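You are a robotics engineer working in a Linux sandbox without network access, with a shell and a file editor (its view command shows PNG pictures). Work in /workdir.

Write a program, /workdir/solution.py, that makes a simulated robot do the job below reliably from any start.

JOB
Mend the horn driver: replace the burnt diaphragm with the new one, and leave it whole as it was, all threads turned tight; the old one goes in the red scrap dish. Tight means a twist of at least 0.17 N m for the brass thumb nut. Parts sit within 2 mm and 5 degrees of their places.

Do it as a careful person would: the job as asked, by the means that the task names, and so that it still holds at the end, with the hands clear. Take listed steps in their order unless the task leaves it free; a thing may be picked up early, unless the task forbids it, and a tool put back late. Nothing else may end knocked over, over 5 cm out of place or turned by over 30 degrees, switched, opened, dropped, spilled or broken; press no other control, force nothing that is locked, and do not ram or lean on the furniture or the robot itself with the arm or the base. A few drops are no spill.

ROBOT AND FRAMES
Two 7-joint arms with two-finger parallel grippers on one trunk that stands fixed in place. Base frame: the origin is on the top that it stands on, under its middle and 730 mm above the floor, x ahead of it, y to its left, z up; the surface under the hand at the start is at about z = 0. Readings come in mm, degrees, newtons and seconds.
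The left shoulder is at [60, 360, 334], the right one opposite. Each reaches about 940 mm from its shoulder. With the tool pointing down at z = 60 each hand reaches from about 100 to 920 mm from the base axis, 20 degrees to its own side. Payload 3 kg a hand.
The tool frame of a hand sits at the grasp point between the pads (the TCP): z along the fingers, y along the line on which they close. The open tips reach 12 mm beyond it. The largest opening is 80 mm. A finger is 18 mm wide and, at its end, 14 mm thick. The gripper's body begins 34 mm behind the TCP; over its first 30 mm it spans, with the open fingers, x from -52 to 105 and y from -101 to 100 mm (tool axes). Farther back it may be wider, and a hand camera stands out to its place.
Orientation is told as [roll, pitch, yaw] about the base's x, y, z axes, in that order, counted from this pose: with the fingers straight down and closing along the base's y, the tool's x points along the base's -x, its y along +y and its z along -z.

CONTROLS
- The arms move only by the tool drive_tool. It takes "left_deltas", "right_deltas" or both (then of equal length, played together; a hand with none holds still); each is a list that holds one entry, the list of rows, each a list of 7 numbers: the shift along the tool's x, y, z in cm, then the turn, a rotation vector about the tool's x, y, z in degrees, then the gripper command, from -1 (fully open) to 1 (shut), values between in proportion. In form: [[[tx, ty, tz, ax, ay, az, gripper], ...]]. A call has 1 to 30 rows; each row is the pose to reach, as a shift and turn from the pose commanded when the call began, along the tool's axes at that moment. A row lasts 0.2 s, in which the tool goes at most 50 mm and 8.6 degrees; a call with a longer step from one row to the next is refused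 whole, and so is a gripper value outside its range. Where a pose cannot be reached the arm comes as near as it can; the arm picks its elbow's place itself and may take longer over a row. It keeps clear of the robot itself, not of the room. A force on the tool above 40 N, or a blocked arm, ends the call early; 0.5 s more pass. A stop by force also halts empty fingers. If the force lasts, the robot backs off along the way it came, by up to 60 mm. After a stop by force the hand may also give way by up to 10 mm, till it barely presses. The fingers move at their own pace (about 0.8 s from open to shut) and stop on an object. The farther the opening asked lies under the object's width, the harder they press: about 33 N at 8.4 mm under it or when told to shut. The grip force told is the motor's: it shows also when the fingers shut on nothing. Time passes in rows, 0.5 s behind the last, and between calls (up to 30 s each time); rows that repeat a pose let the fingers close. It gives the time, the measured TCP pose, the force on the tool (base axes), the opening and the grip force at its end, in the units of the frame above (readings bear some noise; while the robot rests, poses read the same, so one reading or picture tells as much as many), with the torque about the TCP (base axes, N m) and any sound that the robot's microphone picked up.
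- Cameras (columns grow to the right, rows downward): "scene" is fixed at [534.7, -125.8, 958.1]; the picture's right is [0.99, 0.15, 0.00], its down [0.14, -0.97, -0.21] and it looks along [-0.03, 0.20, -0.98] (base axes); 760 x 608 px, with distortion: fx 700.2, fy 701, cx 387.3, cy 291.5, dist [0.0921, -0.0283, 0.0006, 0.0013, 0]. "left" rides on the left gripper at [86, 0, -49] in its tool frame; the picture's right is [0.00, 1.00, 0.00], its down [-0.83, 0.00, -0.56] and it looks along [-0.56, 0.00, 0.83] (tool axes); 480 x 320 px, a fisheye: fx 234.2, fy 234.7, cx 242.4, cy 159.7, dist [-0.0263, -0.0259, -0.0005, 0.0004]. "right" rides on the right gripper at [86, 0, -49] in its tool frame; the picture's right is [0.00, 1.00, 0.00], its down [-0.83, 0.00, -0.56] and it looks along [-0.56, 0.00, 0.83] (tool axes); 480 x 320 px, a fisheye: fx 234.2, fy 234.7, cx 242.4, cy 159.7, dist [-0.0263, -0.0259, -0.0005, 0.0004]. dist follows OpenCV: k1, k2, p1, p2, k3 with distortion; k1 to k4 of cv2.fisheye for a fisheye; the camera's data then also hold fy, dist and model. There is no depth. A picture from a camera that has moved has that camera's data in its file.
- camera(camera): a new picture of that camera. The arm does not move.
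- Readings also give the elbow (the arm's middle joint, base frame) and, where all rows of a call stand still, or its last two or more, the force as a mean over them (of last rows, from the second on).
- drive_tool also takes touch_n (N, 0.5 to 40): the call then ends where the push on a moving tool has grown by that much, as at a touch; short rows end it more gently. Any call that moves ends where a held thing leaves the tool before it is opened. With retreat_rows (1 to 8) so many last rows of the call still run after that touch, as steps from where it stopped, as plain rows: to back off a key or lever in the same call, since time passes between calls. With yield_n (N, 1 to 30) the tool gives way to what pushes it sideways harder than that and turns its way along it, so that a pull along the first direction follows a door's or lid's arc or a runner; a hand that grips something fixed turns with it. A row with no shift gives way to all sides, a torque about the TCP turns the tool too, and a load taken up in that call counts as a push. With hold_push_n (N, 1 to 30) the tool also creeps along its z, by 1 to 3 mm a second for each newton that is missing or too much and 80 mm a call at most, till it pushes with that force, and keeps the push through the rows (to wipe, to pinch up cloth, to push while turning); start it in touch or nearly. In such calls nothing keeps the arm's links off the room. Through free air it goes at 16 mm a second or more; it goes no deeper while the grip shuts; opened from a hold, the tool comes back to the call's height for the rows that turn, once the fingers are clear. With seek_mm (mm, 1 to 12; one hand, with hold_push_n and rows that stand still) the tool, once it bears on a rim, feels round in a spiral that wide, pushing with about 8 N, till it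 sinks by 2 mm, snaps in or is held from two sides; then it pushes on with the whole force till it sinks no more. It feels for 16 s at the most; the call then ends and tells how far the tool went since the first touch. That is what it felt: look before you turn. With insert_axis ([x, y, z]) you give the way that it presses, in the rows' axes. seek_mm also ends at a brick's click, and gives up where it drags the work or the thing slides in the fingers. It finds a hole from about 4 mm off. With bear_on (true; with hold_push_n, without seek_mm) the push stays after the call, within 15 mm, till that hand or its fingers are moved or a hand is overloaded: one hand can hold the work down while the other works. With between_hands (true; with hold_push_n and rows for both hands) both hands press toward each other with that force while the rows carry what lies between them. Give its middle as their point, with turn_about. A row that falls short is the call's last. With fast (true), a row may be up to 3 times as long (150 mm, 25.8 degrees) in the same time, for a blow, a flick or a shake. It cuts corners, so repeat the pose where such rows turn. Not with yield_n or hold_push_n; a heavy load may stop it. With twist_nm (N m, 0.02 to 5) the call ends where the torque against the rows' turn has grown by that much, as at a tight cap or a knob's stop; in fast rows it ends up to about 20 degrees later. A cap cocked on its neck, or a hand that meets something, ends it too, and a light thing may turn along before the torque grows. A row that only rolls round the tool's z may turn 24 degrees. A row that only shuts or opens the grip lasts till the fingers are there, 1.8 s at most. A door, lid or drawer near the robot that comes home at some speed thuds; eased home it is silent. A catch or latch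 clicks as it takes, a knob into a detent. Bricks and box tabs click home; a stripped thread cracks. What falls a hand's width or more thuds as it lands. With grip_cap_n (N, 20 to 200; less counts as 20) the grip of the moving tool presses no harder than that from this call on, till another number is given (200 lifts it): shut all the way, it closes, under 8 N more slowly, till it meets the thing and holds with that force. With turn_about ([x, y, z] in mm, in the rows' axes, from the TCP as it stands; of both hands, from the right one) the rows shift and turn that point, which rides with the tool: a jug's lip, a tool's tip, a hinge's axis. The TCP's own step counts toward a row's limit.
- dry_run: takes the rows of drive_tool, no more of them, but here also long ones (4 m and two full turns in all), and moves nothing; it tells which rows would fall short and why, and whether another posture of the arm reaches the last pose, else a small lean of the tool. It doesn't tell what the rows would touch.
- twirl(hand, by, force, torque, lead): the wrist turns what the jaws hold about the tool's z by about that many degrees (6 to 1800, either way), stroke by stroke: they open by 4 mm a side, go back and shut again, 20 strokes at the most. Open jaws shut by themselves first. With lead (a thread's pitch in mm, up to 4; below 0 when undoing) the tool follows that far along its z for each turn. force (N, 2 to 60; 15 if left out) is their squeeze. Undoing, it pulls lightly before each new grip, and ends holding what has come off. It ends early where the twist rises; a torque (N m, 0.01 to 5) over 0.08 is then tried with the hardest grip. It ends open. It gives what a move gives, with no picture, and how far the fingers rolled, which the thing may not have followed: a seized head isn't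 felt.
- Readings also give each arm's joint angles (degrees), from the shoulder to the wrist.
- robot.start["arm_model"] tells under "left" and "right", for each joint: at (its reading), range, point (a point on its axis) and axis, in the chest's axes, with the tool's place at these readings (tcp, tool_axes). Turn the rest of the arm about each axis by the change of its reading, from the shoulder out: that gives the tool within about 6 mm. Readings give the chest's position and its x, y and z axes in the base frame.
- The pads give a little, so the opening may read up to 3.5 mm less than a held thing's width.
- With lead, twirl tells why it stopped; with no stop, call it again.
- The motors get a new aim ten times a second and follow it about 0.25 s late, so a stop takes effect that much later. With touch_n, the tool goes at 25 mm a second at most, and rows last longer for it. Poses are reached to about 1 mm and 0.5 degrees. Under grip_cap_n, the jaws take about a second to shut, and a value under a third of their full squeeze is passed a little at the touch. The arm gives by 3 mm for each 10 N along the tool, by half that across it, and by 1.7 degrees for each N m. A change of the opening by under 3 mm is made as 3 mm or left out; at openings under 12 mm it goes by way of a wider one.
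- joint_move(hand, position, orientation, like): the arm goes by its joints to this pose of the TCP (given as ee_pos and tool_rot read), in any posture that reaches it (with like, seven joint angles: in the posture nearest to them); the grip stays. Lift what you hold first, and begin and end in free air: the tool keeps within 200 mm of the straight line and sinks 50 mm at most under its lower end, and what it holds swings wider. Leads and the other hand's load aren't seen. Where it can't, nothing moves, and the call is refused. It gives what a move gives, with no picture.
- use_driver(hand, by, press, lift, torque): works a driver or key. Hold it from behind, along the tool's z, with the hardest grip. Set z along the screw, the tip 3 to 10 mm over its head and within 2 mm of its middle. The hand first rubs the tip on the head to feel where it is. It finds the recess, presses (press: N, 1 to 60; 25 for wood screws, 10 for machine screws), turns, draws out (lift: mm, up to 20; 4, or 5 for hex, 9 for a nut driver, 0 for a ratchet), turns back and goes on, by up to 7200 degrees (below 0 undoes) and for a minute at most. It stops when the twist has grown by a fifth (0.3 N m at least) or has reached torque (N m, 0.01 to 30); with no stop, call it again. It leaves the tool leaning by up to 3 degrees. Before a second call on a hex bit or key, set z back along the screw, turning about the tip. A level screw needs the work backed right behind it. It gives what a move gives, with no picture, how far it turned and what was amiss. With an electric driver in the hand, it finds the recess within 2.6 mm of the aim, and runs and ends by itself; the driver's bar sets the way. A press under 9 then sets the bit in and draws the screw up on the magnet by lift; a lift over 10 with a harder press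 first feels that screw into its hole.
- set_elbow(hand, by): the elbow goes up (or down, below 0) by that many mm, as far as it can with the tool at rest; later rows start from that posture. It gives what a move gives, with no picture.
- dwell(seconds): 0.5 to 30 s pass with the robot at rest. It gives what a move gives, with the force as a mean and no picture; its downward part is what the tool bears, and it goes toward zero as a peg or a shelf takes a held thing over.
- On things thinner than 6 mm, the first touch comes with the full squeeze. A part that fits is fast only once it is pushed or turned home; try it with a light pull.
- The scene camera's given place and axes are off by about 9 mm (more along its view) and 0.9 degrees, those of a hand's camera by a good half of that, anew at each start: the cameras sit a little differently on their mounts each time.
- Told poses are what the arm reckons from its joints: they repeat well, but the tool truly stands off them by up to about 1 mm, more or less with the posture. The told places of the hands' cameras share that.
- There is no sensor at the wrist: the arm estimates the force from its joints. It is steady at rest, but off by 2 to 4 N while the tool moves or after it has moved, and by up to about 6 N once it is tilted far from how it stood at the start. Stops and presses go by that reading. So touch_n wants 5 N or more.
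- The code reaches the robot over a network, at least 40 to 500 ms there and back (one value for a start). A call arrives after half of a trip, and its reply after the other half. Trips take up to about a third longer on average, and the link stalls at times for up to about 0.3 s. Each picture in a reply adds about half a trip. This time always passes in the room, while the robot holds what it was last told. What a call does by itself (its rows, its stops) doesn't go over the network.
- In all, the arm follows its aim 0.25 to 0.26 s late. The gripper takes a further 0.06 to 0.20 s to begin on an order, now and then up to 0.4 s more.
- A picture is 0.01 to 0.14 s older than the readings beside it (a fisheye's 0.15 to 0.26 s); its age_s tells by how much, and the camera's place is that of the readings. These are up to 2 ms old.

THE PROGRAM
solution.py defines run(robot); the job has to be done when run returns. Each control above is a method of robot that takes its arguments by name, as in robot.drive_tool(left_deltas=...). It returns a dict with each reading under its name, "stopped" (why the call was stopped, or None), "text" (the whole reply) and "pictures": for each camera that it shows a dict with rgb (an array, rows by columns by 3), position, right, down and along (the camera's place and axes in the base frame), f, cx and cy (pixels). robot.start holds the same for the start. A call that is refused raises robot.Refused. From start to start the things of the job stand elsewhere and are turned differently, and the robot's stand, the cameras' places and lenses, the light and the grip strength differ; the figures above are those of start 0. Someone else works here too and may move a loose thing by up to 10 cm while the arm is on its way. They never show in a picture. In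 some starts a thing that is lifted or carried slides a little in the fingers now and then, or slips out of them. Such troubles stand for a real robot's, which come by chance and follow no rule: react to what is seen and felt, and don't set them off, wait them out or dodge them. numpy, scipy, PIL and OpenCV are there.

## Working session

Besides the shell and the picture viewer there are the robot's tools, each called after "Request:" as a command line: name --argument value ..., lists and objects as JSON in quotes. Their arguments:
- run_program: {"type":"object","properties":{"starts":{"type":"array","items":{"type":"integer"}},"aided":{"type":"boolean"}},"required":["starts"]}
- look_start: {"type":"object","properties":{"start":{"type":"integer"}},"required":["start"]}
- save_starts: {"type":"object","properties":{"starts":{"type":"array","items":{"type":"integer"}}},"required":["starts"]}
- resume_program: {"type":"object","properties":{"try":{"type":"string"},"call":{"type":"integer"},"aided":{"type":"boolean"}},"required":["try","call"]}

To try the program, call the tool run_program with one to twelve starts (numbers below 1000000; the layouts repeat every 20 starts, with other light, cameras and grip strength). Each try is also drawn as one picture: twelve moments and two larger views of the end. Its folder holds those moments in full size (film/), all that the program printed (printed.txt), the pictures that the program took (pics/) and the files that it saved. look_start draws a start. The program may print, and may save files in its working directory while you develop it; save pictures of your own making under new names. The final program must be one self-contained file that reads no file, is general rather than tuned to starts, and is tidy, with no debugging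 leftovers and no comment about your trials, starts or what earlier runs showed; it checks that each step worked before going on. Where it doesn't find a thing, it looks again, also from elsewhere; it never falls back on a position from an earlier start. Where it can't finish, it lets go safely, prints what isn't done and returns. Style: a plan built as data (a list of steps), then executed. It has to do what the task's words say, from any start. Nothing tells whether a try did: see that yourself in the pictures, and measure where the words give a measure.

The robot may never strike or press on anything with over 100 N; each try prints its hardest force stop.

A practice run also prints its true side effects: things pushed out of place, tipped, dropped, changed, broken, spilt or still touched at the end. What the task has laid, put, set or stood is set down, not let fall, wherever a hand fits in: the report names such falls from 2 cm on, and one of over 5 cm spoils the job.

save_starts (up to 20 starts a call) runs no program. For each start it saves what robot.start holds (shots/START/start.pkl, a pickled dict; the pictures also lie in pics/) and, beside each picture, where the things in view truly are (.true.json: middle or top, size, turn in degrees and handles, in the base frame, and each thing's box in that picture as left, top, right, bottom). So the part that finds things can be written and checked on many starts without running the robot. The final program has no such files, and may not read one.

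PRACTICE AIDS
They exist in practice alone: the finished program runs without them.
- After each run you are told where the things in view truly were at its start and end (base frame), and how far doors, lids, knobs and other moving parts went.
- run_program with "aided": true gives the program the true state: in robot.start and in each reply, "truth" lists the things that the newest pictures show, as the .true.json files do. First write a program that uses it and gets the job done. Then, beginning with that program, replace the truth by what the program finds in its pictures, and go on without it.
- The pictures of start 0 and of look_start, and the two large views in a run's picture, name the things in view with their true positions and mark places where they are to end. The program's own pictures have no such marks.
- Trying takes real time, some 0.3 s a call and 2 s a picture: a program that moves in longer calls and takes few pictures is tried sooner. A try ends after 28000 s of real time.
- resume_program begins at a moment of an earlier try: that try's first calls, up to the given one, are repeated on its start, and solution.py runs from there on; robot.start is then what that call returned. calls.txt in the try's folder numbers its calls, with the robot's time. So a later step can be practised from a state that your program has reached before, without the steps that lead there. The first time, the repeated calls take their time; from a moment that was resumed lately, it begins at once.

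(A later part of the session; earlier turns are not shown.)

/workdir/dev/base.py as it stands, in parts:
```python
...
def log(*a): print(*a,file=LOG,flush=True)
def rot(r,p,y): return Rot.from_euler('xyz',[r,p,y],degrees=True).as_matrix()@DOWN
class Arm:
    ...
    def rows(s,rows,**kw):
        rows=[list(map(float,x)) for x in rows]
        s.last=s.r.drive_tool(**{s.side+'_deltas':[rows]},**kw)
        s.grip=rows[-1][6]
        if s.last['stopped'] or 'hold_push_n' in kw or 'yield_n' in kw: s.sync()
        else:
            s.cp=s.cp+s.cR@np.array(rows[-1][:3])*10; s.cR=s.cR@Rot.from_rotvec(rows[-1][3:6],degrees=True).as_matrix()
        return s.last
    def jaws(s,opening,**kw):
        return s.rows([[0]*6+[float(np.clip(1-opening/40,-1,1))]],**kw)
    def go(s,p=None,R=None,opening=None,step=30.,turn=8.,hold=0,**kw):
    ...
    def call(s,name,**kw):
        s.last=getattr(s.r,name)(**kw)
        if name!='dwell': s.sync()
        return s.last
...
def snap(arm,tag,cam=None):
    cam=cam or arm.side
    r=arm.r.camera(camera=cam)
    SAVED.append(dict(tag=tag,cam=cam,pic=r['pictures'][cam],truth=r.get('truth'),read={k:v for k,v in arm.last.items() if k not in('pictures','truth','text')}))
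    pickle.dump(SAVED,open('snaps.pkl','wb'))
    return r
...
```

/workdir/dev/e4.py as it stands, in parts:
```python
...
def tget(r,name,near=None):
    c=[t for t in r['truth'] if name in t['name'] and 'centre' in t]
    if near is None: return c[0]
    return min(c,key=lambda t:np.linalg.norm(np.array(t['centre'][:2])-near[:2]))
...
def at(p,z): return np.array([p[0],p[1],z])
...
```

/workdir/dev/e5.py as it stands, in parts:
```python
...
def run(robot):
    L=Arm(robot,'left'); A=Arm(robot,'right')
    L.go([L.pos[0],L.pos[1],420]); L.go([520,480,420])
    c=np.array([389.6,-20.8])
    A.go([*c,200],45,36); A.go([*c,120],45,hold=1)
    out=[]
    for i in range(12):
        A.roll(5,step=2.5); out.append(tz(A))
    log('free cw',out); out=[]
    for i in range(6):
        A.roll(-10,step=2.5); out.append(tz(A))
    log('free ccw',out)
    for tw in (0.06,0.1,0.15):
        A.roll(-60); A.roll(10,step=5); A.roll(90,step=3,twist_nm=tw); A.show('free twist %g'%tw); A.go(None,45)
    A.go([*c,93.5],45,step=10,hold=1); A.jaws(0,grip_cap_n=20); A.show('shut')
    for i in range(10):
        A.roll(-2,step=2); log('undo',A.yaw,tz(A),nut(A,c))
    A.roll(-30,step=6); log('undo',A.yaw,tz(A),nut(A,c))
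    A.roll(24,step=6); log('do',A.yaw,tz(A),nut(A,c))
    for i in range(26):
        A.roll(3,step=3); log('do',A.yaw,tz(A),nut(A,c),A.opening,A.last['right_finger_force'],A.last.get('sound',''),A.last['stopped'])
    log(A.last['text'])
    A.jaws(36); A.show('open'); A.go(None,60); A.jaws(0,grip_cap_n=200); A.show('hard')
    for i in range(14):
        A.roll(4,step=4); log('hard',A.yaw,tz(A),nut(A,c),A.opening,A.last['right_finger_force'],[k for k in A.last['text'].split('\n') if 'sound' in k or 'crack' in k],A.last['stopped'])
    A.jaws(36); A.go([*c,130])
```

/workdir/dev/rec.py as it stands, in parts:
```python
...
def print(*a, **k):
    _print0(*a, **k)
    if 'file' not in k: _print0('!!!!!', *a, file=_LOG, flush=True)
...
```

View /workdir/runs/008_start20/film.png

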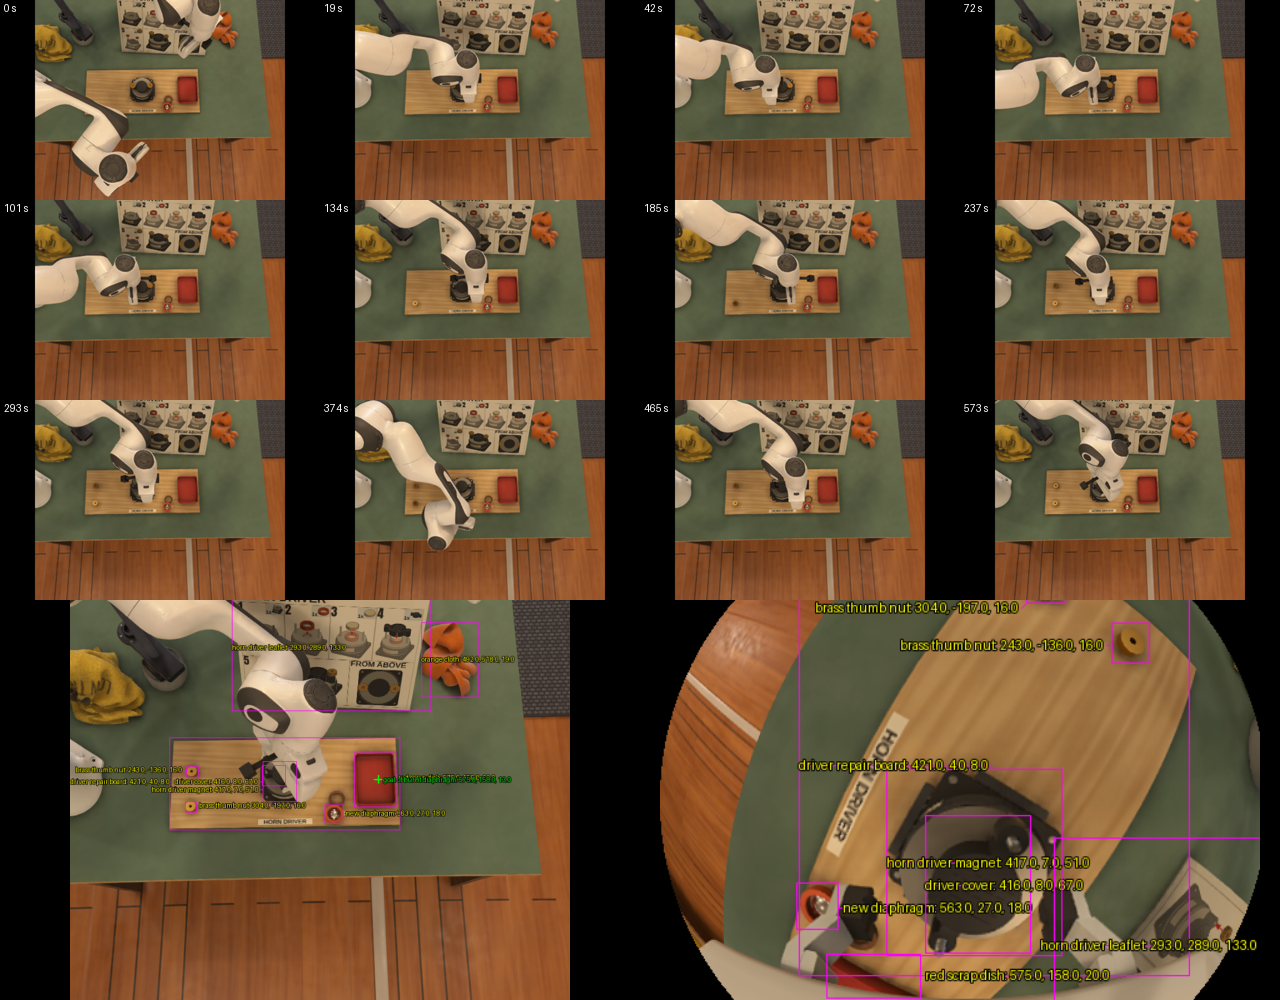

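```bash
cd /workdir/dev; cat > pk.py <<'EOF'
import pickle, numpy as np, cv2
def load(run):
    out=[]
    with open('/workdir/runs/%s/snaps.pk'%run,'rb') as f:
        while True:
            try: out.append(pickle.load(f))
            except EOFError: return out
def bgr(s): return np.ascontiguousarray(s['pic']['rgb'][...,::-1])
def tru(s,names=('diaph','nut','cover','pad')):
    return [(t['name'],t['centre'],t.get('yaw'),t.get('tilt')) for t in s['truth'] or [] if 'centre' in t and any(n in t['name'] for n in names)]
def show(run,ks,cols=3,scale=1.0,out='/workdir/pics/s.png'):
    S=load(run); ims=[]
    for k in ks:
        im=bgr(S[k]).copy(); im=cv2.resize(im,(int(480*scale),int(320*scale)),interpolation=cv2.INTER_CUBIC); cv2.putText(im,'%d t=%s'%(k,S[k]['read'].get('clock')),(5,18),0,.55,(0,255,255),2); ims.append(im)
    while len(ims)%cols: ims.append(ims[0]*0)
    cv2.imwrite(out,np.vstack([np.hstack(ims[i:i+cols]) for i in range(0,len(ims),cols)]))
    return S
if __name__=='__main__':
    import sys
    ks=[int(a) for a in sys.argv[2:]]; S=show(sys.argv[1],ks)
    for k in ks: print(k,S[k]['tag'],tru(S[k]))
EOF
python3 pk.py 008_start20 17 18 19 20 21 22 23 24 38; grep -n "" /workdir/runs/008_start20/calls.txt | sed -n 95,115p | cut -c1-250
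```

```text
17 park>take>reach_for>snap [('new diaphragm', [563.0, 27.0, 18.0], -121.0, 2), ('driver cover', [418.0, 7.0, 67.0], 45.0, 0), ('brass thumb nut', [305.0, -197.0, 16.0], -72.0, 0), ('brass thumb nut', [244.0, -136.0, 16.0], -69.0, 0)]
18 park>lay_aside>look>snap [('new diaphragm', [563.0, 27.0, 18.0], -121.0, 2), ('driver cover', [310.0, -77.0, 132.0], 45.0, 0), ('brass thumb nut', [305.0, -197.0, 16.0], -72.0, 0), ('brass thumb nut', [244.0, -136.0, 16.0], -69.0, 0)]
19 park>find>search>views_of>look>snap [('new diaphragm', [563.0, 27.0, 18.0], -121.0, 2), ('felt pad', [418.0, 7.0, 69.0], 45.0, 0), ('driver cover', [387.0, 8.0, 132.0], 165.0, 1), ('brass thumb nut', [305.0, -197.0, 16.0], -72.0, 0), ('brass thumb nut', [244.0, -136.0, 16.0], -69.0, 0), ('burnt diaphragm', [418.0, 7.0, 58.0], 45.0, 0)]
20 park>find>search>views_of>look>snap [('new diaphragm', [563.0, 27.0, 18.0], -121.0, 2), ('felt pad', [418.0, 7.0, 69.0], 45.0, 0), ('driver cover', [434.0, 32.0, 132.0], 45.0, 1), ('brass thumb nut', [305.0, -197.0, 16.0], -72.0, 0), ('brass thumb nut', [244.0, -136.0, 16.0], -69.0, 0), ('burnt diaphragm', [418.0, 7.0, 58.0], 45.0, 0)]
21 park>take>reach_for>snap [('new diaphragm', [563.0, 27.0, 18.0], -121.0, 2), ('felt pad', [418.0, 7.0, 69.0], 45.0, 0), ('driver cover', [418.0, 7.0, 104.0], 45.0, 1), ('brass thumb nut', [305.0, -197.0, 16.0], -72.0, 0), ('brass thumb nut', [244.0, -136.0, 16.0], -69.0, 0), ('burnt diaphragm', [418.0, 7.0, 58.0], 45.0, 0)]
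22 park>find>search>views_of>look>snap [('new diaphragm', [563.0, 27.0, 18.0], -121.0, 2), ('driver cover', [417.0, 8.0, 67.0], 45.0, 0), ('brass thumb nut', [304.0, -197.0, 16.0], -72.0, 0), ('brass thumb nut', [243.0, -136.0, 16.0], -69.0, 0)]
23 park>find>search>views_of>look>snap [('new diaphragm', [563.0, 27.0, 18.0], -121.0, 2), ('driver cover', [417.0, 8.0, 67.0], 45.0, 0), ('brass thumb nut', [304.0, -197.0, 16.0], -72.0, 0), ('brass thumb nut', [243.0, -136.0, 16.0], -69.0, 0)]
24 park>find>search>likely_places>look>snap [('new diaphragm', [563.0, 27.0, 18.0], -121.0, 2), ('driver cover', [417.0, 8.0, 67.0], 45.0, 0), ('brass thumb nut', [304.0, -197.0, 16.0], -72.0, 0), ('brass thumb nut', [243.0, -136.0, 16.0], -69.0, 0)]
38 park>find>search>views_of>look>snap [('new diaphragm', [563.0, 27.0, 18.0], -121.0, 2), ('driver cover', [417.0, 8.0, 67.0], 45.0, 0), ('brass thumb nut', [304.0, -197.0, 16.0], -72.0, 0), ('brass thumb nut', [243.0, -136.0, 16.0], -69.0, 0)]
95:95 249.2 s camera
96:96 250.2 s drive_tool
97:97 254.8 s drive_tool
98:98 255.6 s drive_tool
99:99 259.3 s drive_tool
100:100 260.3 s drive_tool
101:101 262.7 s drive_tool
102:102 266.7 s drive_tool
103:103 266.8 s camera
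104:104 270.9 s drive_tool
105:105 270.9 s camera
106:106 273.1 s drive_tool
107:107 274.3 s drive_tool
108:108 276.3 s drive_tool
109:109 276.3 s camera
110:110 278.4 s drive_tool
111:111 280.2 s drive_tool
112:112 281.2 s drive_tool
113:113 282.4 s drive_tool
114:114 283.4 s drive_tool
115:115 284.9 s drive_tool
```

View /workdir/pics/s.png

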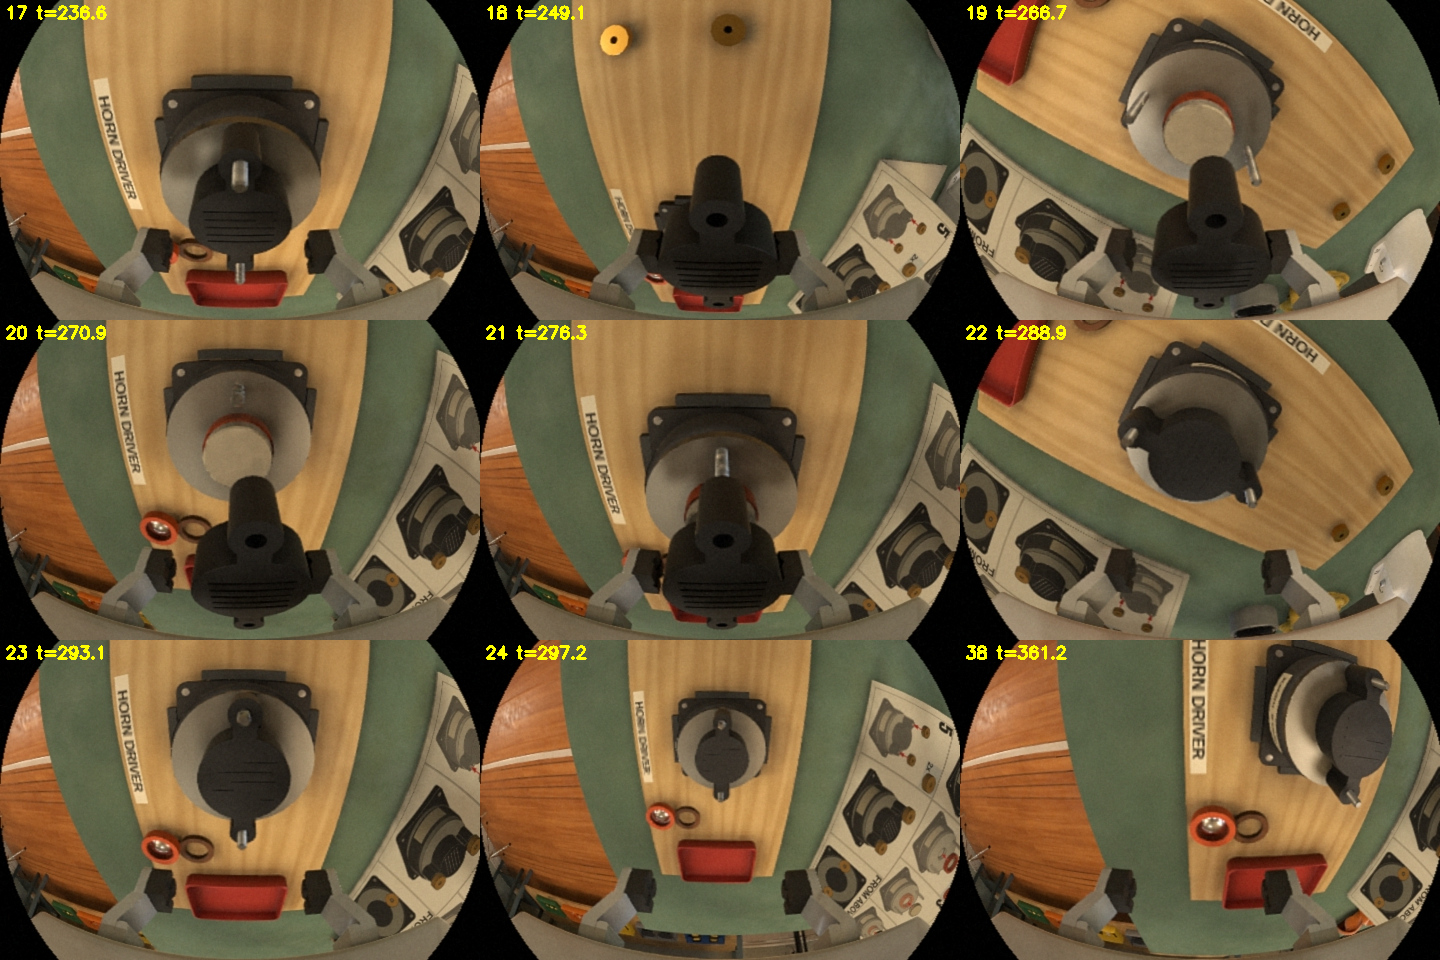

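```bash
cd /workdir/dev; python3 - <<'EOF'
import pk,cv2,numpy as np
S=pk.load('008_start20')
ims=[]
for k in (17,18,19,20,21,22):
    im=pk.bgr(S[k])[190:320,120:360].astype(np.float32); im=np.clip((im/255)**0.55*255,0,255).astype(np.uint8)
    ims.append(cv2.resize(im,None,fx=3.2,fy=3.2,interpolation=cv2.INTER_CUBIC))
cv2.imwrite('../pics/s.png',np.vstack([np.hstack(ims[i:i+2]) for i in (0,2,4)]))
for k in (18,19,20,21):
    print([t for t in S[k]['truth'] if 'cover' in t['name']], S[k]['read']['right_ee_pos'],S[k]['read']['right_tool_rot'],S[k]['read']['right_opening'])
EOF
cut -c1-230 /workdir/runs/008_start24/log.txt | sed -n '/park cover/,$p' | head -50
```

```text
[{'name': 'driver cover', 'centre': [310.0, -77.0, 132.0], 'size': [96.0, 54.0, 24.0], 'yaw': 45.0, 'tilt': 0, 'foot_top_z': [120.0, 144.0]}] [309.9, -77.3, 135.0] [0.2, -0.1, 45.8] 53.6
[{'name': 'driver cover', 'centre': [387.0, 8.0, 132.0], 'size': [96.0, 54.0, 24.0], 'yaw': 165.0, 'tilt': 1, 'foot_top_z': [119.0, 145.0]}] [388.5, 13.9, 134.5] [0.1, -0.1, 166.0] 65.7
[{'name': 'driver cover', 'centre': [434.0, 32.0, 132.0], 'size': [96.0, 54.0, 24.0], 'yaw': 45.0, 'tilt': 1, 'foot_top_z': [119.0, 144.0]}] [437.8, 28.1, 134.4] [0.1, 0.1, 45.9] 65.7
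[{'name': 'driver cover', 'centre': [418.0, 7.0, 104.0], 'size': [96.0, 54.0, 24.0], 'yaw': 45.0, 'tilt': 1, 'foot_top_z': [92.0, 117.0]}] [418.4, 5.5, 106.8] [0.1, 0.1, 46.0] 57.8
===== park cover real 1152
101 t 260.7 park>find>search>views_of>look>travel>move>move 17  [388.9, 14.3, 135.1] [0.0, -0.1, 164.4] F [0.6, -1.3, -0.9] T [0.04, -0.14, -0.14] op 36.0 0.0 j7 -90.9  
102 PIC 18 park>find>search>views_of>look>snap
103 t 264.9 park>find>search>views_of>look>travel>move>move 17  [439.6, 27.3, 134.7] [0.0, 0.0, 44.4] F [1.4, 1.0, -1.8] T [-0.15, -0.01, 0.08] op 36.0 0.1 j7 14.8  
104 PIC 19 park>find>search>views_of>look>snap
    FOUND cover [417.1, 6.9, 54.7, 45.0, 0.0, 0.0] | err [0.1, -0.1, -0.3] true [417.0, 7.0, 67.0] yaw 45.0 tilt 0
105 t 266.5 park>take>reach_for>jaws 1  [439.6, 27.2, 134.7] [0.0, 0.0, 44.5] F [1.6, 0.9, -1.7] T [-0.14, 0.01, 0.08] op 68.9 0.1 j7 14.7  
106 t 267.7 park>take>reach_for>travel>move>move 3  [418.1, 6.0, 135.2] [0.0, 0.0, 44.9] F [2.5, 1.4, -1.1] T [-0.17, 0.24, -0.04] op 68.9 0.0 j7 12.9  
107 t 270.1 park>take>reach_for>travel>move>move 9 {'touch_n': 10} [417.5, 7.0, 97.5] [0.0, 0.0, 45.0] F [2.0, 1.0, 0.0] T [-0.14, 0.13, 0.21] op 68.9 0.0 j7 17.2  
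108 PIC 20 park>take>reach_for>snap
109 t 272.4 park>take>reach_for>move>move 7 {'touch_n': 8} [417.6, 6.5, 75.8] [0.0, 0.0, 44.9] F [2.0, 0.6, 0.4] T [-0.12, 0.25, 0.03] op 68.9 0.1 j7 20.4  
110 t 274.2 park>take>reach_for>move>move 6 {'touch_n': 6} [417.8, 6.5, 70.1] [0.0, 0.0, 45.0] F [2.4, 0.8, 0.1] T [-0.14, 0.22, 0.09] op 68.9 0.0 j7 21.0  
111 t 275.2 park>take>reach_for>settle>move 2  [417.1, 7.3, 70.1] [0.0, 0.0, 45.0] F [2.7, 0.4, -0.1] T [-0.04, 0.21, 0.04] op 68.9 0.1 j7 21.1  
    REACHED cover [416.9, 7.0, 54.7, 45.0, 0.0, 0.0] | err [-0.1, 0.0, -0.3] true [417.0, 7.0, 67.0] yaw 45.0 tilt 0
112 t 277.0 park>take>jaws 1 {'grip_cap_n': 21.0} [416.6, 6.9, 70.1] [0.0, 0.0, 45.0] F [3.2, 0.6, -0.1] T [-0.06, 0.27, 0.03] op 53.5 17.7 j7 21.0  
113 t 281.0 park>take>move>move 17 {'touch_n': 15} [415.9, 7.1, 114.7] [0.0, 0.0, 45.0] F [2.5, -0.6, -1.8] T [-0.04, 0.1, -0.2] op 53.5 17.5 j7 16.0  
114 t 282.2 park>take>rise>move>move 3  [416.0, 6.9, 134.6] [0.0, 0.0, 45.0] F [2.7, 0.7, -1.1] T [-0.12, 0.2, -0.24] op 53.5 17.5 j7 13.6  
115 t 284.0 park>lay_aside>look>travel>move>move 6  [306.9, -73.9, 135.2] [0.0, 0.0, 44.9] F [1.5, 0.4, 0.5] T [0.09, 0.17, -0.04] op 53.5 17.2 j7 -4.0  
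116 PIC 21 park>lay_aside>look>snap
117 t 285.6 park>lay_aside>look>travel>move>move 4  [364.3, -132.5, 135.5] [0.0, 0.0, 44.9] F [2.6, 1.4, -1.1] T [-0.2, 0.26, -0.15] op 53.5 17.4 j7 -14.2  
118 PIC 22 park>lay_aside>look>snap
119 t 289.1 park>lay_aside>look>travel>move>move 14  [619.7, 121.2, 135.0] [-0.1, 0.0, 45.0] F [1.0, 0.0, -1.5] T [-0.2, -0.06, -0.04] op 53.5 17.2 j7 7.2  
120 PIC 23 park>lay_aside>look>snap
121 t 290.7 park>lay_aside>look>travel>move>move 4  [558.4, 183.5, 135.2] [0.0, 0.0, 45.0] F [0.2, 0.2, -0.7] T [-0.2, -0.19, -0.01] op 53.5 17.5 j7 14.9  
122 PIC 24 park>lay_aside>look>snap
123 t 295.5 park>lay_aside>look>travel>move>move 20  [506.6, 126.1, 135.1] [-0.1, -0.2, -158.8] F [1.4, 0.8, -1.0] T [0.04, 0.04, -0.1] op 53.5 17.6 j7 -127.1  
124 t 296.9 park>lay_aside>look>travel>move>move 4  [499.0, 116.6, 135.4] [0.0, 0.0, -135.4] F [2.7, -0.7, 0.0] T [0.13, 0.21, -0.05] op 53.5 17.7 j7 -147.9  
125 PIC 25 park>lay_aside>look>snap
!!!!! park cover: there is no bare place on the board
126 t 301.7 park>lay_aside>look>travel>move>move 20  [333.1, -50.4, 134.2] [0.1, -0.1, 69.0] F [1.6, 2.0, -0.6] T [-0.16, 0.18, -0.02] op 53.5 17.5 j7 -21.0  
127 t 303.1 park>lay_aside>look>travel>move>move 4  [308.0, -75.3, 134.2] [0.1, -0.1, 45.5] F [1.4, 0.5, -0.4] T [0.06, 0.21, -0.14] op 53.5 17.4 j7 -11.0  
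128 PIC 26 park>lay_aside>look>snap
129 t 304.7 park>lay_aside>look>travel>move>move 4  [366.0, -133.3, 135.0] [0.0, -0.1, 45.2] F [1.3, 0.7, -1.3] T [-0.08, 0.16, -0.07] op 53.5 17.4 j7 -19.2  
130 PIC 27 park>lay_aside>look>snap
131 t 308.3 park>lay_aside>look>travel>move>move 14  [619.5, 122.4, 134.5] [-0.1, -0.1, 45.2] F [0.4, 0.8, -1.1] T [-0.21, -0.02, -0.22] op 53.5 17.5 j7 11.5  
132 PIC 28 park>lay_aside>look>snap
133 t 309.9 park>lay_aside>look>travel>move>move 4  [557.7, 184.5, 134.9] [0.0, -0.1, 45.2] F [1.1, 0.6, -0.9] T [-0.06, -0.07, -0.01] op 53.5 17.4 j7 18.3  
134 PIC 29 park>lay_aside>look>snap
135 t 314.6 park>lay_aside>look>travel>move>move 20  [506.1, 126.2, 134.5] [0.0, 0.1, -158.4] F [1.6, 1.6, -1.4] T [-0.12, 0.06, -0.06] op 53.5 16.9 j7 -123.7  
136 t 316.1 park>lay_aside>look>travel>move>move 4  [498.2, 118.2, 134.5] [0.0, 0.1, -134.8] F [2.6, 1.0, -0.2] T [-0.05, 0.16, -0.19] op 53.5 17.8 j7 -145.5  
137 PIC 30 park>lay_aside>look>snap
!!!!! park cover: there is no bare place on the board
138 t 321.2 park>lay_aside>look>travel>move>move 20  [332.3, -50.7, 135.7] [0.0, 0.1, 68.5] F [2.8, 1.0, -2.0] T [-0.11, 0.22, -0.04] op 53.5 18.0 j7 -8.3  
139 t 322.6 park>lay_aside>look>travel>move>move 4  [307.7, -75.4, 135.9] [0.2, 0.2, 45.1] F [1.4, 0.7, -0.9] T [0.03, 0.12, -0.06] op 53.5 17.4 j7 21.4  
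140 PIC 31 park>lay_aside>look>snap
141 t 324.2 park>lay_aside>look>travel>move>move 4  [365.5, -133.0, 135.7] [0.1, 0.2, 45.1] F [1.1, -0.8, -0.7] T [0.02, -0.02, -0.03] op 53.5 17.3 j7 11.6  
142 PIC 32 park>lay_aside>look>snap
143 t 327.9 park>lay_aside>look>travel>move>move 14  [619.7, 121.2, 134.3] [0.1, 0.2, 45.2] F [1.6, -0.4, -1.6] T [-0.16, -0.06, -0.08] op 53.5 17.7 j7 13.3  
144 PIC 33 park>lay_aside>look>snap
145 t 329.5 park>lay_aside>look>travel>move>move 4  [558.6, 182.9, 134.8] [0.1, 0.2, 45.1] F [2.9, -1.5, 0.7] T [0.11, 0.28, -0.16] op 53.5 17.5 j7 20.0  
```

View /workdir/pics/s.png

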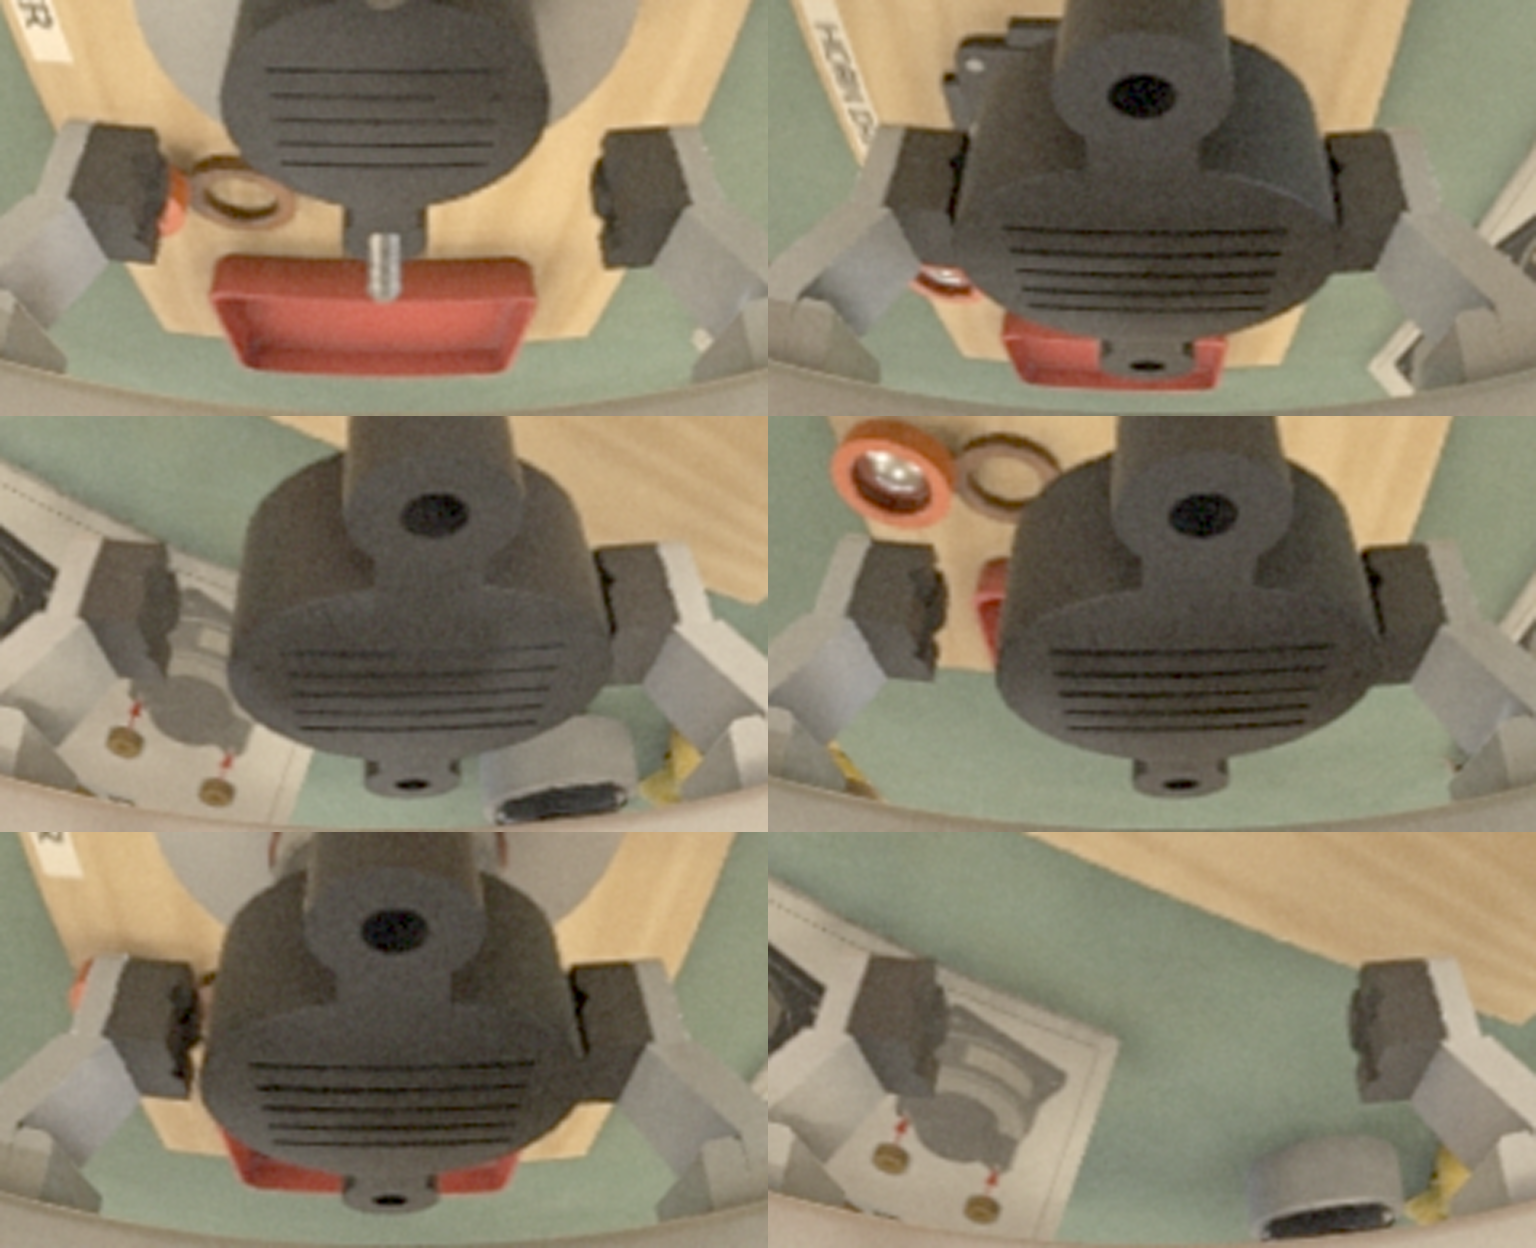

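```bash
cd /workdir/dev; python3 - <<'EOF'
import pk,pickle,numpy as np
st=pickle.load(open('/workdir/shots/0/start.pkl','rb'))
for j in st['arm_model']['right']['joints'] if 'joints' in st['arm_model']['right'] else [st['arm_model']['right']]: print(j)
for run in ('008_start21','008_start24'):
    S=pk.load(run)
    for s in S[:24]:
        r=s['read']; 
        if s['k'] in (0,1,4,6,8,10,11,12,14,19,21,22,23): print(s['k'],r['right_ee_pos'],r['right_tool_rot'][2],'elbow',r['right_elbow'],r['right_joint angles'])
EOF
cd ../runs; for d in 008_*; do echo $d $(grep -h "DRIVER" $d/log.txt | head -1 | cut -c1-140); grep -h "FOUND.*nut" $d/log.txt | cut -c1-100; done; grep -h "STOP" 008_start21/log.txt | head -1
```

```text
{'at': [72.28, -18.51, -46.51, 135.34, -15.7, 58.53, 35.63], 'range': [[-164.0, 164.0], [-99.0, 99.0], [-164.0, 164.0], [6.0, 174.0], [-164.0, 164.0], [-33.0, 179.0], [-209.0, 119.0]], 'point': [[60.0, -360.0, 0.0], [60.0, -360.0, 0.0], [29.5, -455.5, 299.7], [102.9, -422.5, 317.7], [416.0, -225.8, 185.5], [416.0, -225.8, 185.5], [487.8, -174.5, 78.6]], 'axis': [[0.0, 0.0, 1.0], [-0.9525, 0.3044, 0.0], [-0.0966, -0.3023, 0.9483], [-0.4461, 0.8649, 0.2303], [0.6942, 0.4967, -0.5209], [-0.5823, 0.813, -0.0007], [0.0016, 0.0002, -1.0]], 'slides': [False, False, False, False, False, False, False], 'tcp': [487.9, -174.5, -21.4], 'tool_axes': [[-1.0, 0.0003, -0.0016], [0.0003, 1.0, 0.0002], [0.0016, 0.0002, -1.0]]}
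0 [554.1, -181.1, 354.9] 0.0 elbow [111.9, -339.2, 656.2] [15.3, -4.8, 4.5, 120.7, 0.4, 64.0, 19.6]
1 [432.7, 19.6, 289.5] 45.4 elbow [118.2, -301.0, 649.9] [28.2, 0.0, 17.2, 125.1, 0.3, 55.0, -0.1]
4 [444.5, 31.7, 139.5] 45.5 elbow [203.9, -261.0, 610.0] [25.3, 18.1, 19.9, 127.5, -10.0, 35.7, 6.9]
6 [402.3, 31.8, 149.9] 135.5 elbow [197.0, -285.9, 621.0] [8.9, 15.7, 39.1, 132.8, -16.8, 36.3, -74.8]
8 [411.3, 1.2, 135.2] 45.1 elbow [184.8, -279.0, 625.1] [18.8, 13.1, 26.0, 136.6, -10.6, 32.0, 8.2]
10 [302.6, -196.4, 134.4] 45.1 elbow [-63.0, -245.0, 614.0] [-16.2, -34.1, 66.6, 171.2, 56.1, 38.4, -48.3]
11 [415.8, 41.4, 134.6] 164.9 elbow [100.8, -175.0, 600.1] [-83.9, -23.8, 133.3, 128.7, 28.3, 38.2, -136.0]
12 [466.9, 55.9, 135.0] 44.9 elbow [73.0, -107.2, 539.7] [-76.3, -42.7, 118.5, 117.2, 49.6, 51.4, -31.0]
14 [240.8, -135.1, 135.6] 45.1 elbow [118.0, -452.9, 642.0] [-92.7, 26.1, 131.1, 173.7, -40.4, 30.7, 32.6]
19 [240.9, -134.4, 134.3] 45.2 elbow [144.1, -476.9, 627.0] [-84.0, 30.5, 119.7, 172.5, -50.6, 34.7, 39.4]
0 [658.8, -166.9, 315.5] -0.1 elbow [214.1, -315.0, 619.0] [14.6, 14.8, 3.6, 101.5, -1.0, 63.7, 18.6]
1 [433.1, 21.7, 289.8] 45.9 elbow [119.0, -299.8, 650.1] [27.3, 0.3, 18.3, 124.8, 0.1, 55.0, -0.4]
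4 [439.4, 29.8, 140.2] 45.6 elbow [201.1, -263.0, 612.0] [24.8, 17.5, 20.7, 128.4, -10.7, 35.8, 7.7]
6 [396.6, 28.8, 149.4] 135.8 elbow [193.2, -287.0, 623.0] [8.1, 14.9, 40.1, 134.2, -16.5, 35.4, -75.0]
8 [411.3, 0.4, 134.9] 45.1 elbow [184.8, -280.0, 625.0] [18.2, 13.2, 26.6, 136.7, -10.7, 31.9, 8.2]
10 [303.0, -195.8, 135.0] 45.5 elbow [-65.9, -242.1, 611.1] [-17.0, -34.9, 67.4, 170.9, 56.6, 39.3, -48.9]
11 [415.1, 42.7, 135.0] 165.6 elbow [97.9, -174.0, 600.1] [-82.8, -24.1, 132.4, 128.9, 29.4, 37.9, -137.4]
12 [465.3, 56.5, 135.3] 45.3 elbow [67.1, -103.0, 536.1] [-75.0, -43.9, 117.1, 117.2, 51.4, 52.2, -32.3]
14 [240.1, -133.6, 134.7] 45.1 elbow [119.1, -451.1, 641.9] [-92.2, 25.7, 130.8, 173.7, -41.1, 30.1, 33.5]
19 [439.6, 27.3, 134.7] 44.4 elbow [223.0, -281.8, 606.0] [10.5, 20.4, 34.4, 128.4, -19.5, 36.1, 14.8]
21 [306.9, -73.9, 135.2] 44.9 elbow [71.9, -299.9, 655.0] [6.8, -7.0, 45.0, 160.1, 11.7, 25.3, -4.0]
22 [364.3, -132.5, 135.5] 44.9 elbow [90.9, -309.0, 655.0] [1.2, -6.0, 37.5, 159.9, 8.6, 25.1, -14.2]
23 [619.7, 121.2, 135.0] 45.0 elbow [314.8, -216.9, 480.0] [22.1, 50.1, 25.9, 77.0, -23.3, 58.2, 7.2]
008_start20 DRIVER [417.1, 6.9, 0.5, 45.5, 0.0, 0.0] ([417.0, 7.0, 51.0], 45.0) mount [1.2, -2.1, -12.5, 0.2, 0.3, -0.3]
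    FOUND near nut [389.4, -20.4, 79.5, 45.7, 0.0, 0.0] | err [-0.6, 0.6, 0.5] true [390.0, -21.0, 8
    FOUND far nut [445.2, 34.4, 79.5, 45.9, 0.0, 0.0] | err [0.2, 0.4, 0.5] true [445.0, 34.0, 86.0]
008_start21 DRIVER [417.3, 7.3, 0.5, 45.0, 0.0, 0.0] ([417.0, 7.0, 51.0], 45.0) mount [2.8, -2.7, -8.2, -0.1, -0.0, -0.0]
    FOUND near nut [390.0, -20.4, 79.5, 45.1, 0.0, 0.0] | err [-0.0, 0.6, 0.5] true [390.0, -21.0, 8
    FOUND far nut [444.9, 34.9, 79.5, 45.2, 0.0, 0.0] | err [-0.1, 0.9, 0.5] true [445.0, 34.0, 86.0
008_start22 DRIVER [417.8, 7.3, 0.4, 44.7, 0.0, 0.0] ([417.0, 7.0, 51.0], 45.0) mount [-0.2, -1.9, 3.9, -0.1, -0.3, -0.2]
    FOUND near nut [390.1, -20.5, 79.4, 44.7, 0.0, 0.0] | err [0.1, 0.5, 0.4] true [390.0, -21.0, 86
    FOUND far nut [445.5, 35.1, 79.4, 44.3, 0.0, 0.0] | err [0.5, 0.1, 0.4] true [445.0, 35.0, 86.0]
008_start23 DRIVER [417.0, 7.2, 0.2, 45.1, 0.0, 0.0] ([417.0, 7.0, 51.0], 45.0) mount [-4.1, -0.9, 5.4, -0.1, 0.5, -0.2]
    FOUND near nut [389.5, -20.3, 79.2, 45.1, 0.0, 0.0] | err [-0.5, 0.7, 0.2] true [390.0, -21.0, 8
    FOUND far nut [444.8, 34.8, 79.2, 44.9, 0.0, 0.0] | err [-0.2, -0.2, 0.2] true [445.0, 35.0, 86.
008_start24 DRIVER [417.3, 6.9, -0.3, 45.0, 0.0, 0.0] ([417.0, 7.0, 51.0], 45.0) mount [-0.4, 6.1, -13.2, 0.0, 0.3, -0.5]
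    FOUND near nut [390.0, -20.5, 78.7, 45.2, 0.0, 0.0] | err [-0.0, 0.5, -0.3] true [390.0, -21.0, 
    FOUND far nut [445.4, 34.6, 78.7, 44.6, 0.0, 0.0] | err [0.4, -0.4, -0.3] true [445.0, 35.0, 86.
008_start25 DRIVER [417.6, 7.6, 0.5, 45.0, 0.0, 0.0] ([417.0, 7.0, 51.0], 45.0) mount [-5.2, 1.0, 1.4, -0.3, 0.4, -0.3]
    FOUND near nut [389.9, -20.2, 79.5, 44.9, 0.0, 0.0] | err [-0.1, 0.8, 0.5] true [390.0, -21.0, 8
    FOUND far nut [445.0, 35.4, 79.5, 45.1, 0.0, 0.0] | err [-0.0, 0.4, 0.5] true [445.0, 35.0, 86.0
008_start26 DRIVER [417.8, 7.3, 0.1, 45.0, 0.0, 0.0] ([417.0, 7.0, 51.0], 45.0) mount [2.2, -3.5, 4.6, 0.4, -0.1, 0.5]
    FOUND near nut [390.2, -20.3, 79.1, 45.1, 0.0, 0.0] | err [0.2, 0.7, 0.1] true [390.0, -21.0, 86
    FOUND far nut [445.6, 35.1, 79.1, 44.9, 0.0, 0.0] | err [0.6, 0.1, 0.1] true [445.0, 35.0, 86.0]
008_start27 DRIVER [417.0, 7.3, 0.7, 44.9, 0.0, 0.0] ([417.0, 7.0, 51.0], 45.0) mount [1.7, -2.8, 3.7, -0.3, 0.3, 0.8]
    FOUND near nut [389.2, -20.6, 79.7, 44.9, 0.0, 0.0] | err [-0.8, 0.4, 0.7] true [390.0, -21.0, 8
    FOUND far nut [445.1, 34.3, 79.7, 44.4, 0.0, 0.0] | err [0.1, 0.3, 0.7] true [445.0, 34.0, 86.0]
008_start28 DRIVER [417.8, 6.8, 0.4, 44.9, 0.0, 0.0] ([417.0, 7.0, 51.0], 45.0) mount [2.4, 0.1, 5.5, -0.5, -0.0, 0.2]
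    FOUND near nut [390.1, -20.6, 79.4, 45.1, 0.0, 0.0] | err [0.1, 0.4, 0.4] true [390.0, -21.0, 86
    FOUND far nut [445.0, 34.1, 79.4, 44.9, 0.0, 0.0] | err [0.0, 0.1, 0.4] true [445.0, 34.0, 86.0]
008_start29 DRIVER [417.5, 6.6, 1.3, 44.6, 0.0, 0.0] ([417.0, 7.0, 51.0], 45.0) mount [5.3, -1.2, 2.2, -0.2, -0.1, 0.9]
    FOUND near nut [390.2, -21.0, 80.3, 44.7, 0.0, 0.0] | err [0.2, -0.0, 1.3] true [390.0, -21.0, 8
    FOUND far nut [444.4, 33.8, 80.3, 44.5, 0.0, 0.0] | err [0.4, -0.2, 1.3] true [444.0, 34.0, 86.0
008_start30 DRIVER [416.5, 7.1, 0.6, 45.0, 0.0, 0.0] ([417.0, 7.0, 51.0], 45.0) mount [4.2, -2.1, -0.8, -0.4, -0.0, 0.2]
    FOUND near nut [389.1, -20.5, 79.6, 45.0, 0.0, 0.0] | err [-0.9, 0.5, 0.6] true [390.0, -21.0, 8
    FOUND far nut [443.0, 34.8, 79.6, 44.7, 0.0, 0.0] | err [-1.0, 0.8, 0.6] true [444.0, 34.0, 86.0
008_start31 DRIVER [417.5, 6.7, 0.6, 45.1, 0.0, 0.0] ([417.0, 7.0, 51.0], 45.0) mount [3.6, 0.9, -6.2, 0.1, 0.8, -0.1]
    FOUND near nut [389.8, -20.8, 79.6, 45.3, 0.0, 0.0] | err [-0.2, 0.2, 0.6] true [390.0, -21.0, 8
    FOUND far nut [444.2, 33.9, 79.6, 45.2, 0.0, 0.0] | err [0.2, -0.1, 0.6] true [444.0, 34.0, 86.0
47 t 119.7 park>lay_aside>set_down>move>move 20 {'touch_n': 6} [302.8, -196.1, 23.6] [0.0, 0.0, 45.2] F [1.1, 0.6, 1.1] T [-0.11, 0.15, -0.03] op 24.1 18.2 j7 -74.8 STOP stopped in row 15 (right hand): the force on the tool changed by as much as was asked; the commanded pose now lies on the row's line, as far along as the tool got 
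```

```bash
cd /workdir/dev; cat > e6.py <<'EOF'
def run(robot):
    A=Arm(robot,'right'); A.grip=1
    def cov(tag):
        t=tget(snap(A,tag),'cover'); log(tag,'cover',t['centre'],t['yaw'],t['tilt'],'hand',A.pos,A.opening); return t
    A.jaws(65.6); A.go(A.cp+[0,0,20],step=10,hold=1); t=cov('first')
    if t['centre'][2]>25:
        A.go(A.cp-[0,0,20],step=2,touch_n=6); A.show('down')
        A.jaws(0,grip_cap_n=21); A.show('regrip'); A.jaws(65.6); A.go(A.cp+[0,0,20],step=10,hold=1); t=cov('after regrip')
    rng=np.random.default_rng(0)
    for i in range(30):
        gz=(15,18,21)[i%3]
        if t['centre'][2]>25:
            A.go(A.cp-[0,0,22],step=2,touch_n=6); A.jaws(0,grip_cap_n=21); A.jaws(65.6); A.go(A.cp+[0,0,20],step=10,hold=1); t=cov('  again')
            continue
        c=np.array(t['centre'])+[*rng.normal(0,.5,2),0]
        A.go(at(c,9+gz),t['yaw']+rng.normal(0,1),step=8,hold=1); A.jaws(0,grip_cap_n=21); f=A.last['right_finger_force']; o=A.opening
        A.go(A.cp+[0,0,6],step=6); A.go(A.cp-[0,0,10],step=1,touch_n=6)
        A.jaws(65.6); A.go(A.cp+[0,0,20],step=10,hold=1); t=cov('cycle %d gz %d f %.0f o %.1f'%(i,gz,f,o))
    A.go(at(A.cp,135)); A.go([417,7,150],45); log('elbow',A.last['right_elbow'],A.last['right_joint angles'])
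    A.call('set_elbow',hand='right',by=200); log('elbow up',A.last['right_elbow'],A.last['right_joint angles'],A.last['clock'],A.pos,A.last['text'][-300:])
    M=np.array([417,7,0.])
    for u,v in ((-225,25),(-225,-62),(-255,0),(-190,0),(-190,-80),(-190,80),(-160,0)):
        for yaw,pitch in ((45,0),(135,0),(45,-20),(45,20)):
            R=rot(0,pitch,yaw); rows=[]
            for z in (135,80,23):
                p=at(M+u*U+v*V,z); rows.append([*map(float,A.cR.T@(p-A.cp)/10),*map(float,Rot.from_matrix(A.cR.T@R).as_rotvec(degrees=True)),-1.0])
            r=robot.dry_run(right_deltas=[rows]); log(u,v,yaw,pitch,r['text'][:400].replace('\n',' | '))
EOF
cat base.py > ../solution.py; sed -n 1,7p e4.py >> ../solution.py; cat e6.py >> ../solution.py; sed -n 1,8p e4.py; ls ../runs
```

```text
U=np.array([.7071,.7071,0]); V=np.array([-.7071,.7071,0]); Z=np.array([0,0,1.])
def tget(r,name,near=None):
    c=[t for t in r['truth'] if name in t['name'] and 'centre' in t]
    if near is None: return c[0]
    return min(c,key=lambda t:np.linalg.norm(np.array(t['centre'][:2])-near[:2]))
def cen(r,name,near=None): return np.array(tget(r,name,near)['centre'])
def at(p,z): return np.array([p[0],p[1],z])
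def view(A,p,top,tag,yaw=45,h=55,ahead=30,**kw):
002_start0
003_start0
004_start0
004_start12
005_start14
005_start18
005_start2
005_start5
005_start7
005_start9
006_start1
006_start14
006_start9
008_start20
008_start21
008_start22
008_start23
008_start24
008_start25
008_start26
008_start27
008_start28
008_start29
008_start30
008_start31
```

Request:
resume_program --try "008_start20" --call 99 --aided true

```text
start 20: the program ran to its end; ended at 490 s after 189 calls; force stops 0; side effects: wj back cover is still touched; picture: runs/009_start20/film.png
truly, at the start (base frame, mm): new diaphragm middle [563.0, 27.0, 18.0], turned -121.0 degrees; driver cover middle [417.0, 7.0, 67.0], turned 45.0 degrees; brass thumb nut middle [390.0, -21.0, 86.0], turned 45.0 degrees; brass thumb nut middle [445.0, 35.0, 86.0], turned 45.0 degrees; red scrap dish top [575.0, 158.0, 13.0], turned 45.0 degrees; horn driver leaflet middle [293.0, 289.0, 133.0], turned 41.0 degrees; red scrap dish middle [575.0, 158.0, 20.0], turned 45.0 degrees; horn driver magnet middle [417.0, 7.0, 51.0], turned 45.0 degrees; orange cloth middle [492.0, 518.0, 19.0], its own corners [[582.0, 475.0, 1.0], [563.0, 558.0, 1.0], [448.0, 513.0, 23.0], [507.0, 464.0, 1.0]], 22% lying open; driver repair board middle [421.0, 3.0, 8.0], turned 45.0 degrees
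truly, at the end (base frame, mm): new diaphragm middle [563.0, 27.0, 18.0], turned -121.0 degrees; felt pad middle [418.0, 7.0, 69.0], turned 45.0 degrees; driver cover middle [413.0, 11.0, 147.0], turned 44.0 degrees; brass thumb nut middle [305.0, -197.0, 16.0], turned -70.0 degrees; brass thumb nut middle [244.0, -136.0, 16.0], turned -69.0 degrees; burnt diaphragm middle [418.0, 7.0, 58.0], turned 45.0 degrees; red scrap dish top [575.0, 157.0, 13.0], turned 45.0 degrees; horn driver magnet middle [418.0, 7.0, 51.0], turned 45.0 degrees; driver repair board middle [421.0, 3.0, 8.0], turned 45.0 degrees; red scrap dish middle [575.0, 157.0, 20.0], turned 45.0 degrees; horn driver leaflet middle [293.0, 289.0, 133.0], turned 41.0 degrees; orange cloth middle [492.0, 518.0, 19.0], its own corners [[582.0, 475.0, 1.0], [563.0, 558.0, 1.0], [448.0, 513.0, 23.0], [507.0, 464.0, 1.0]], 22% lying open
```

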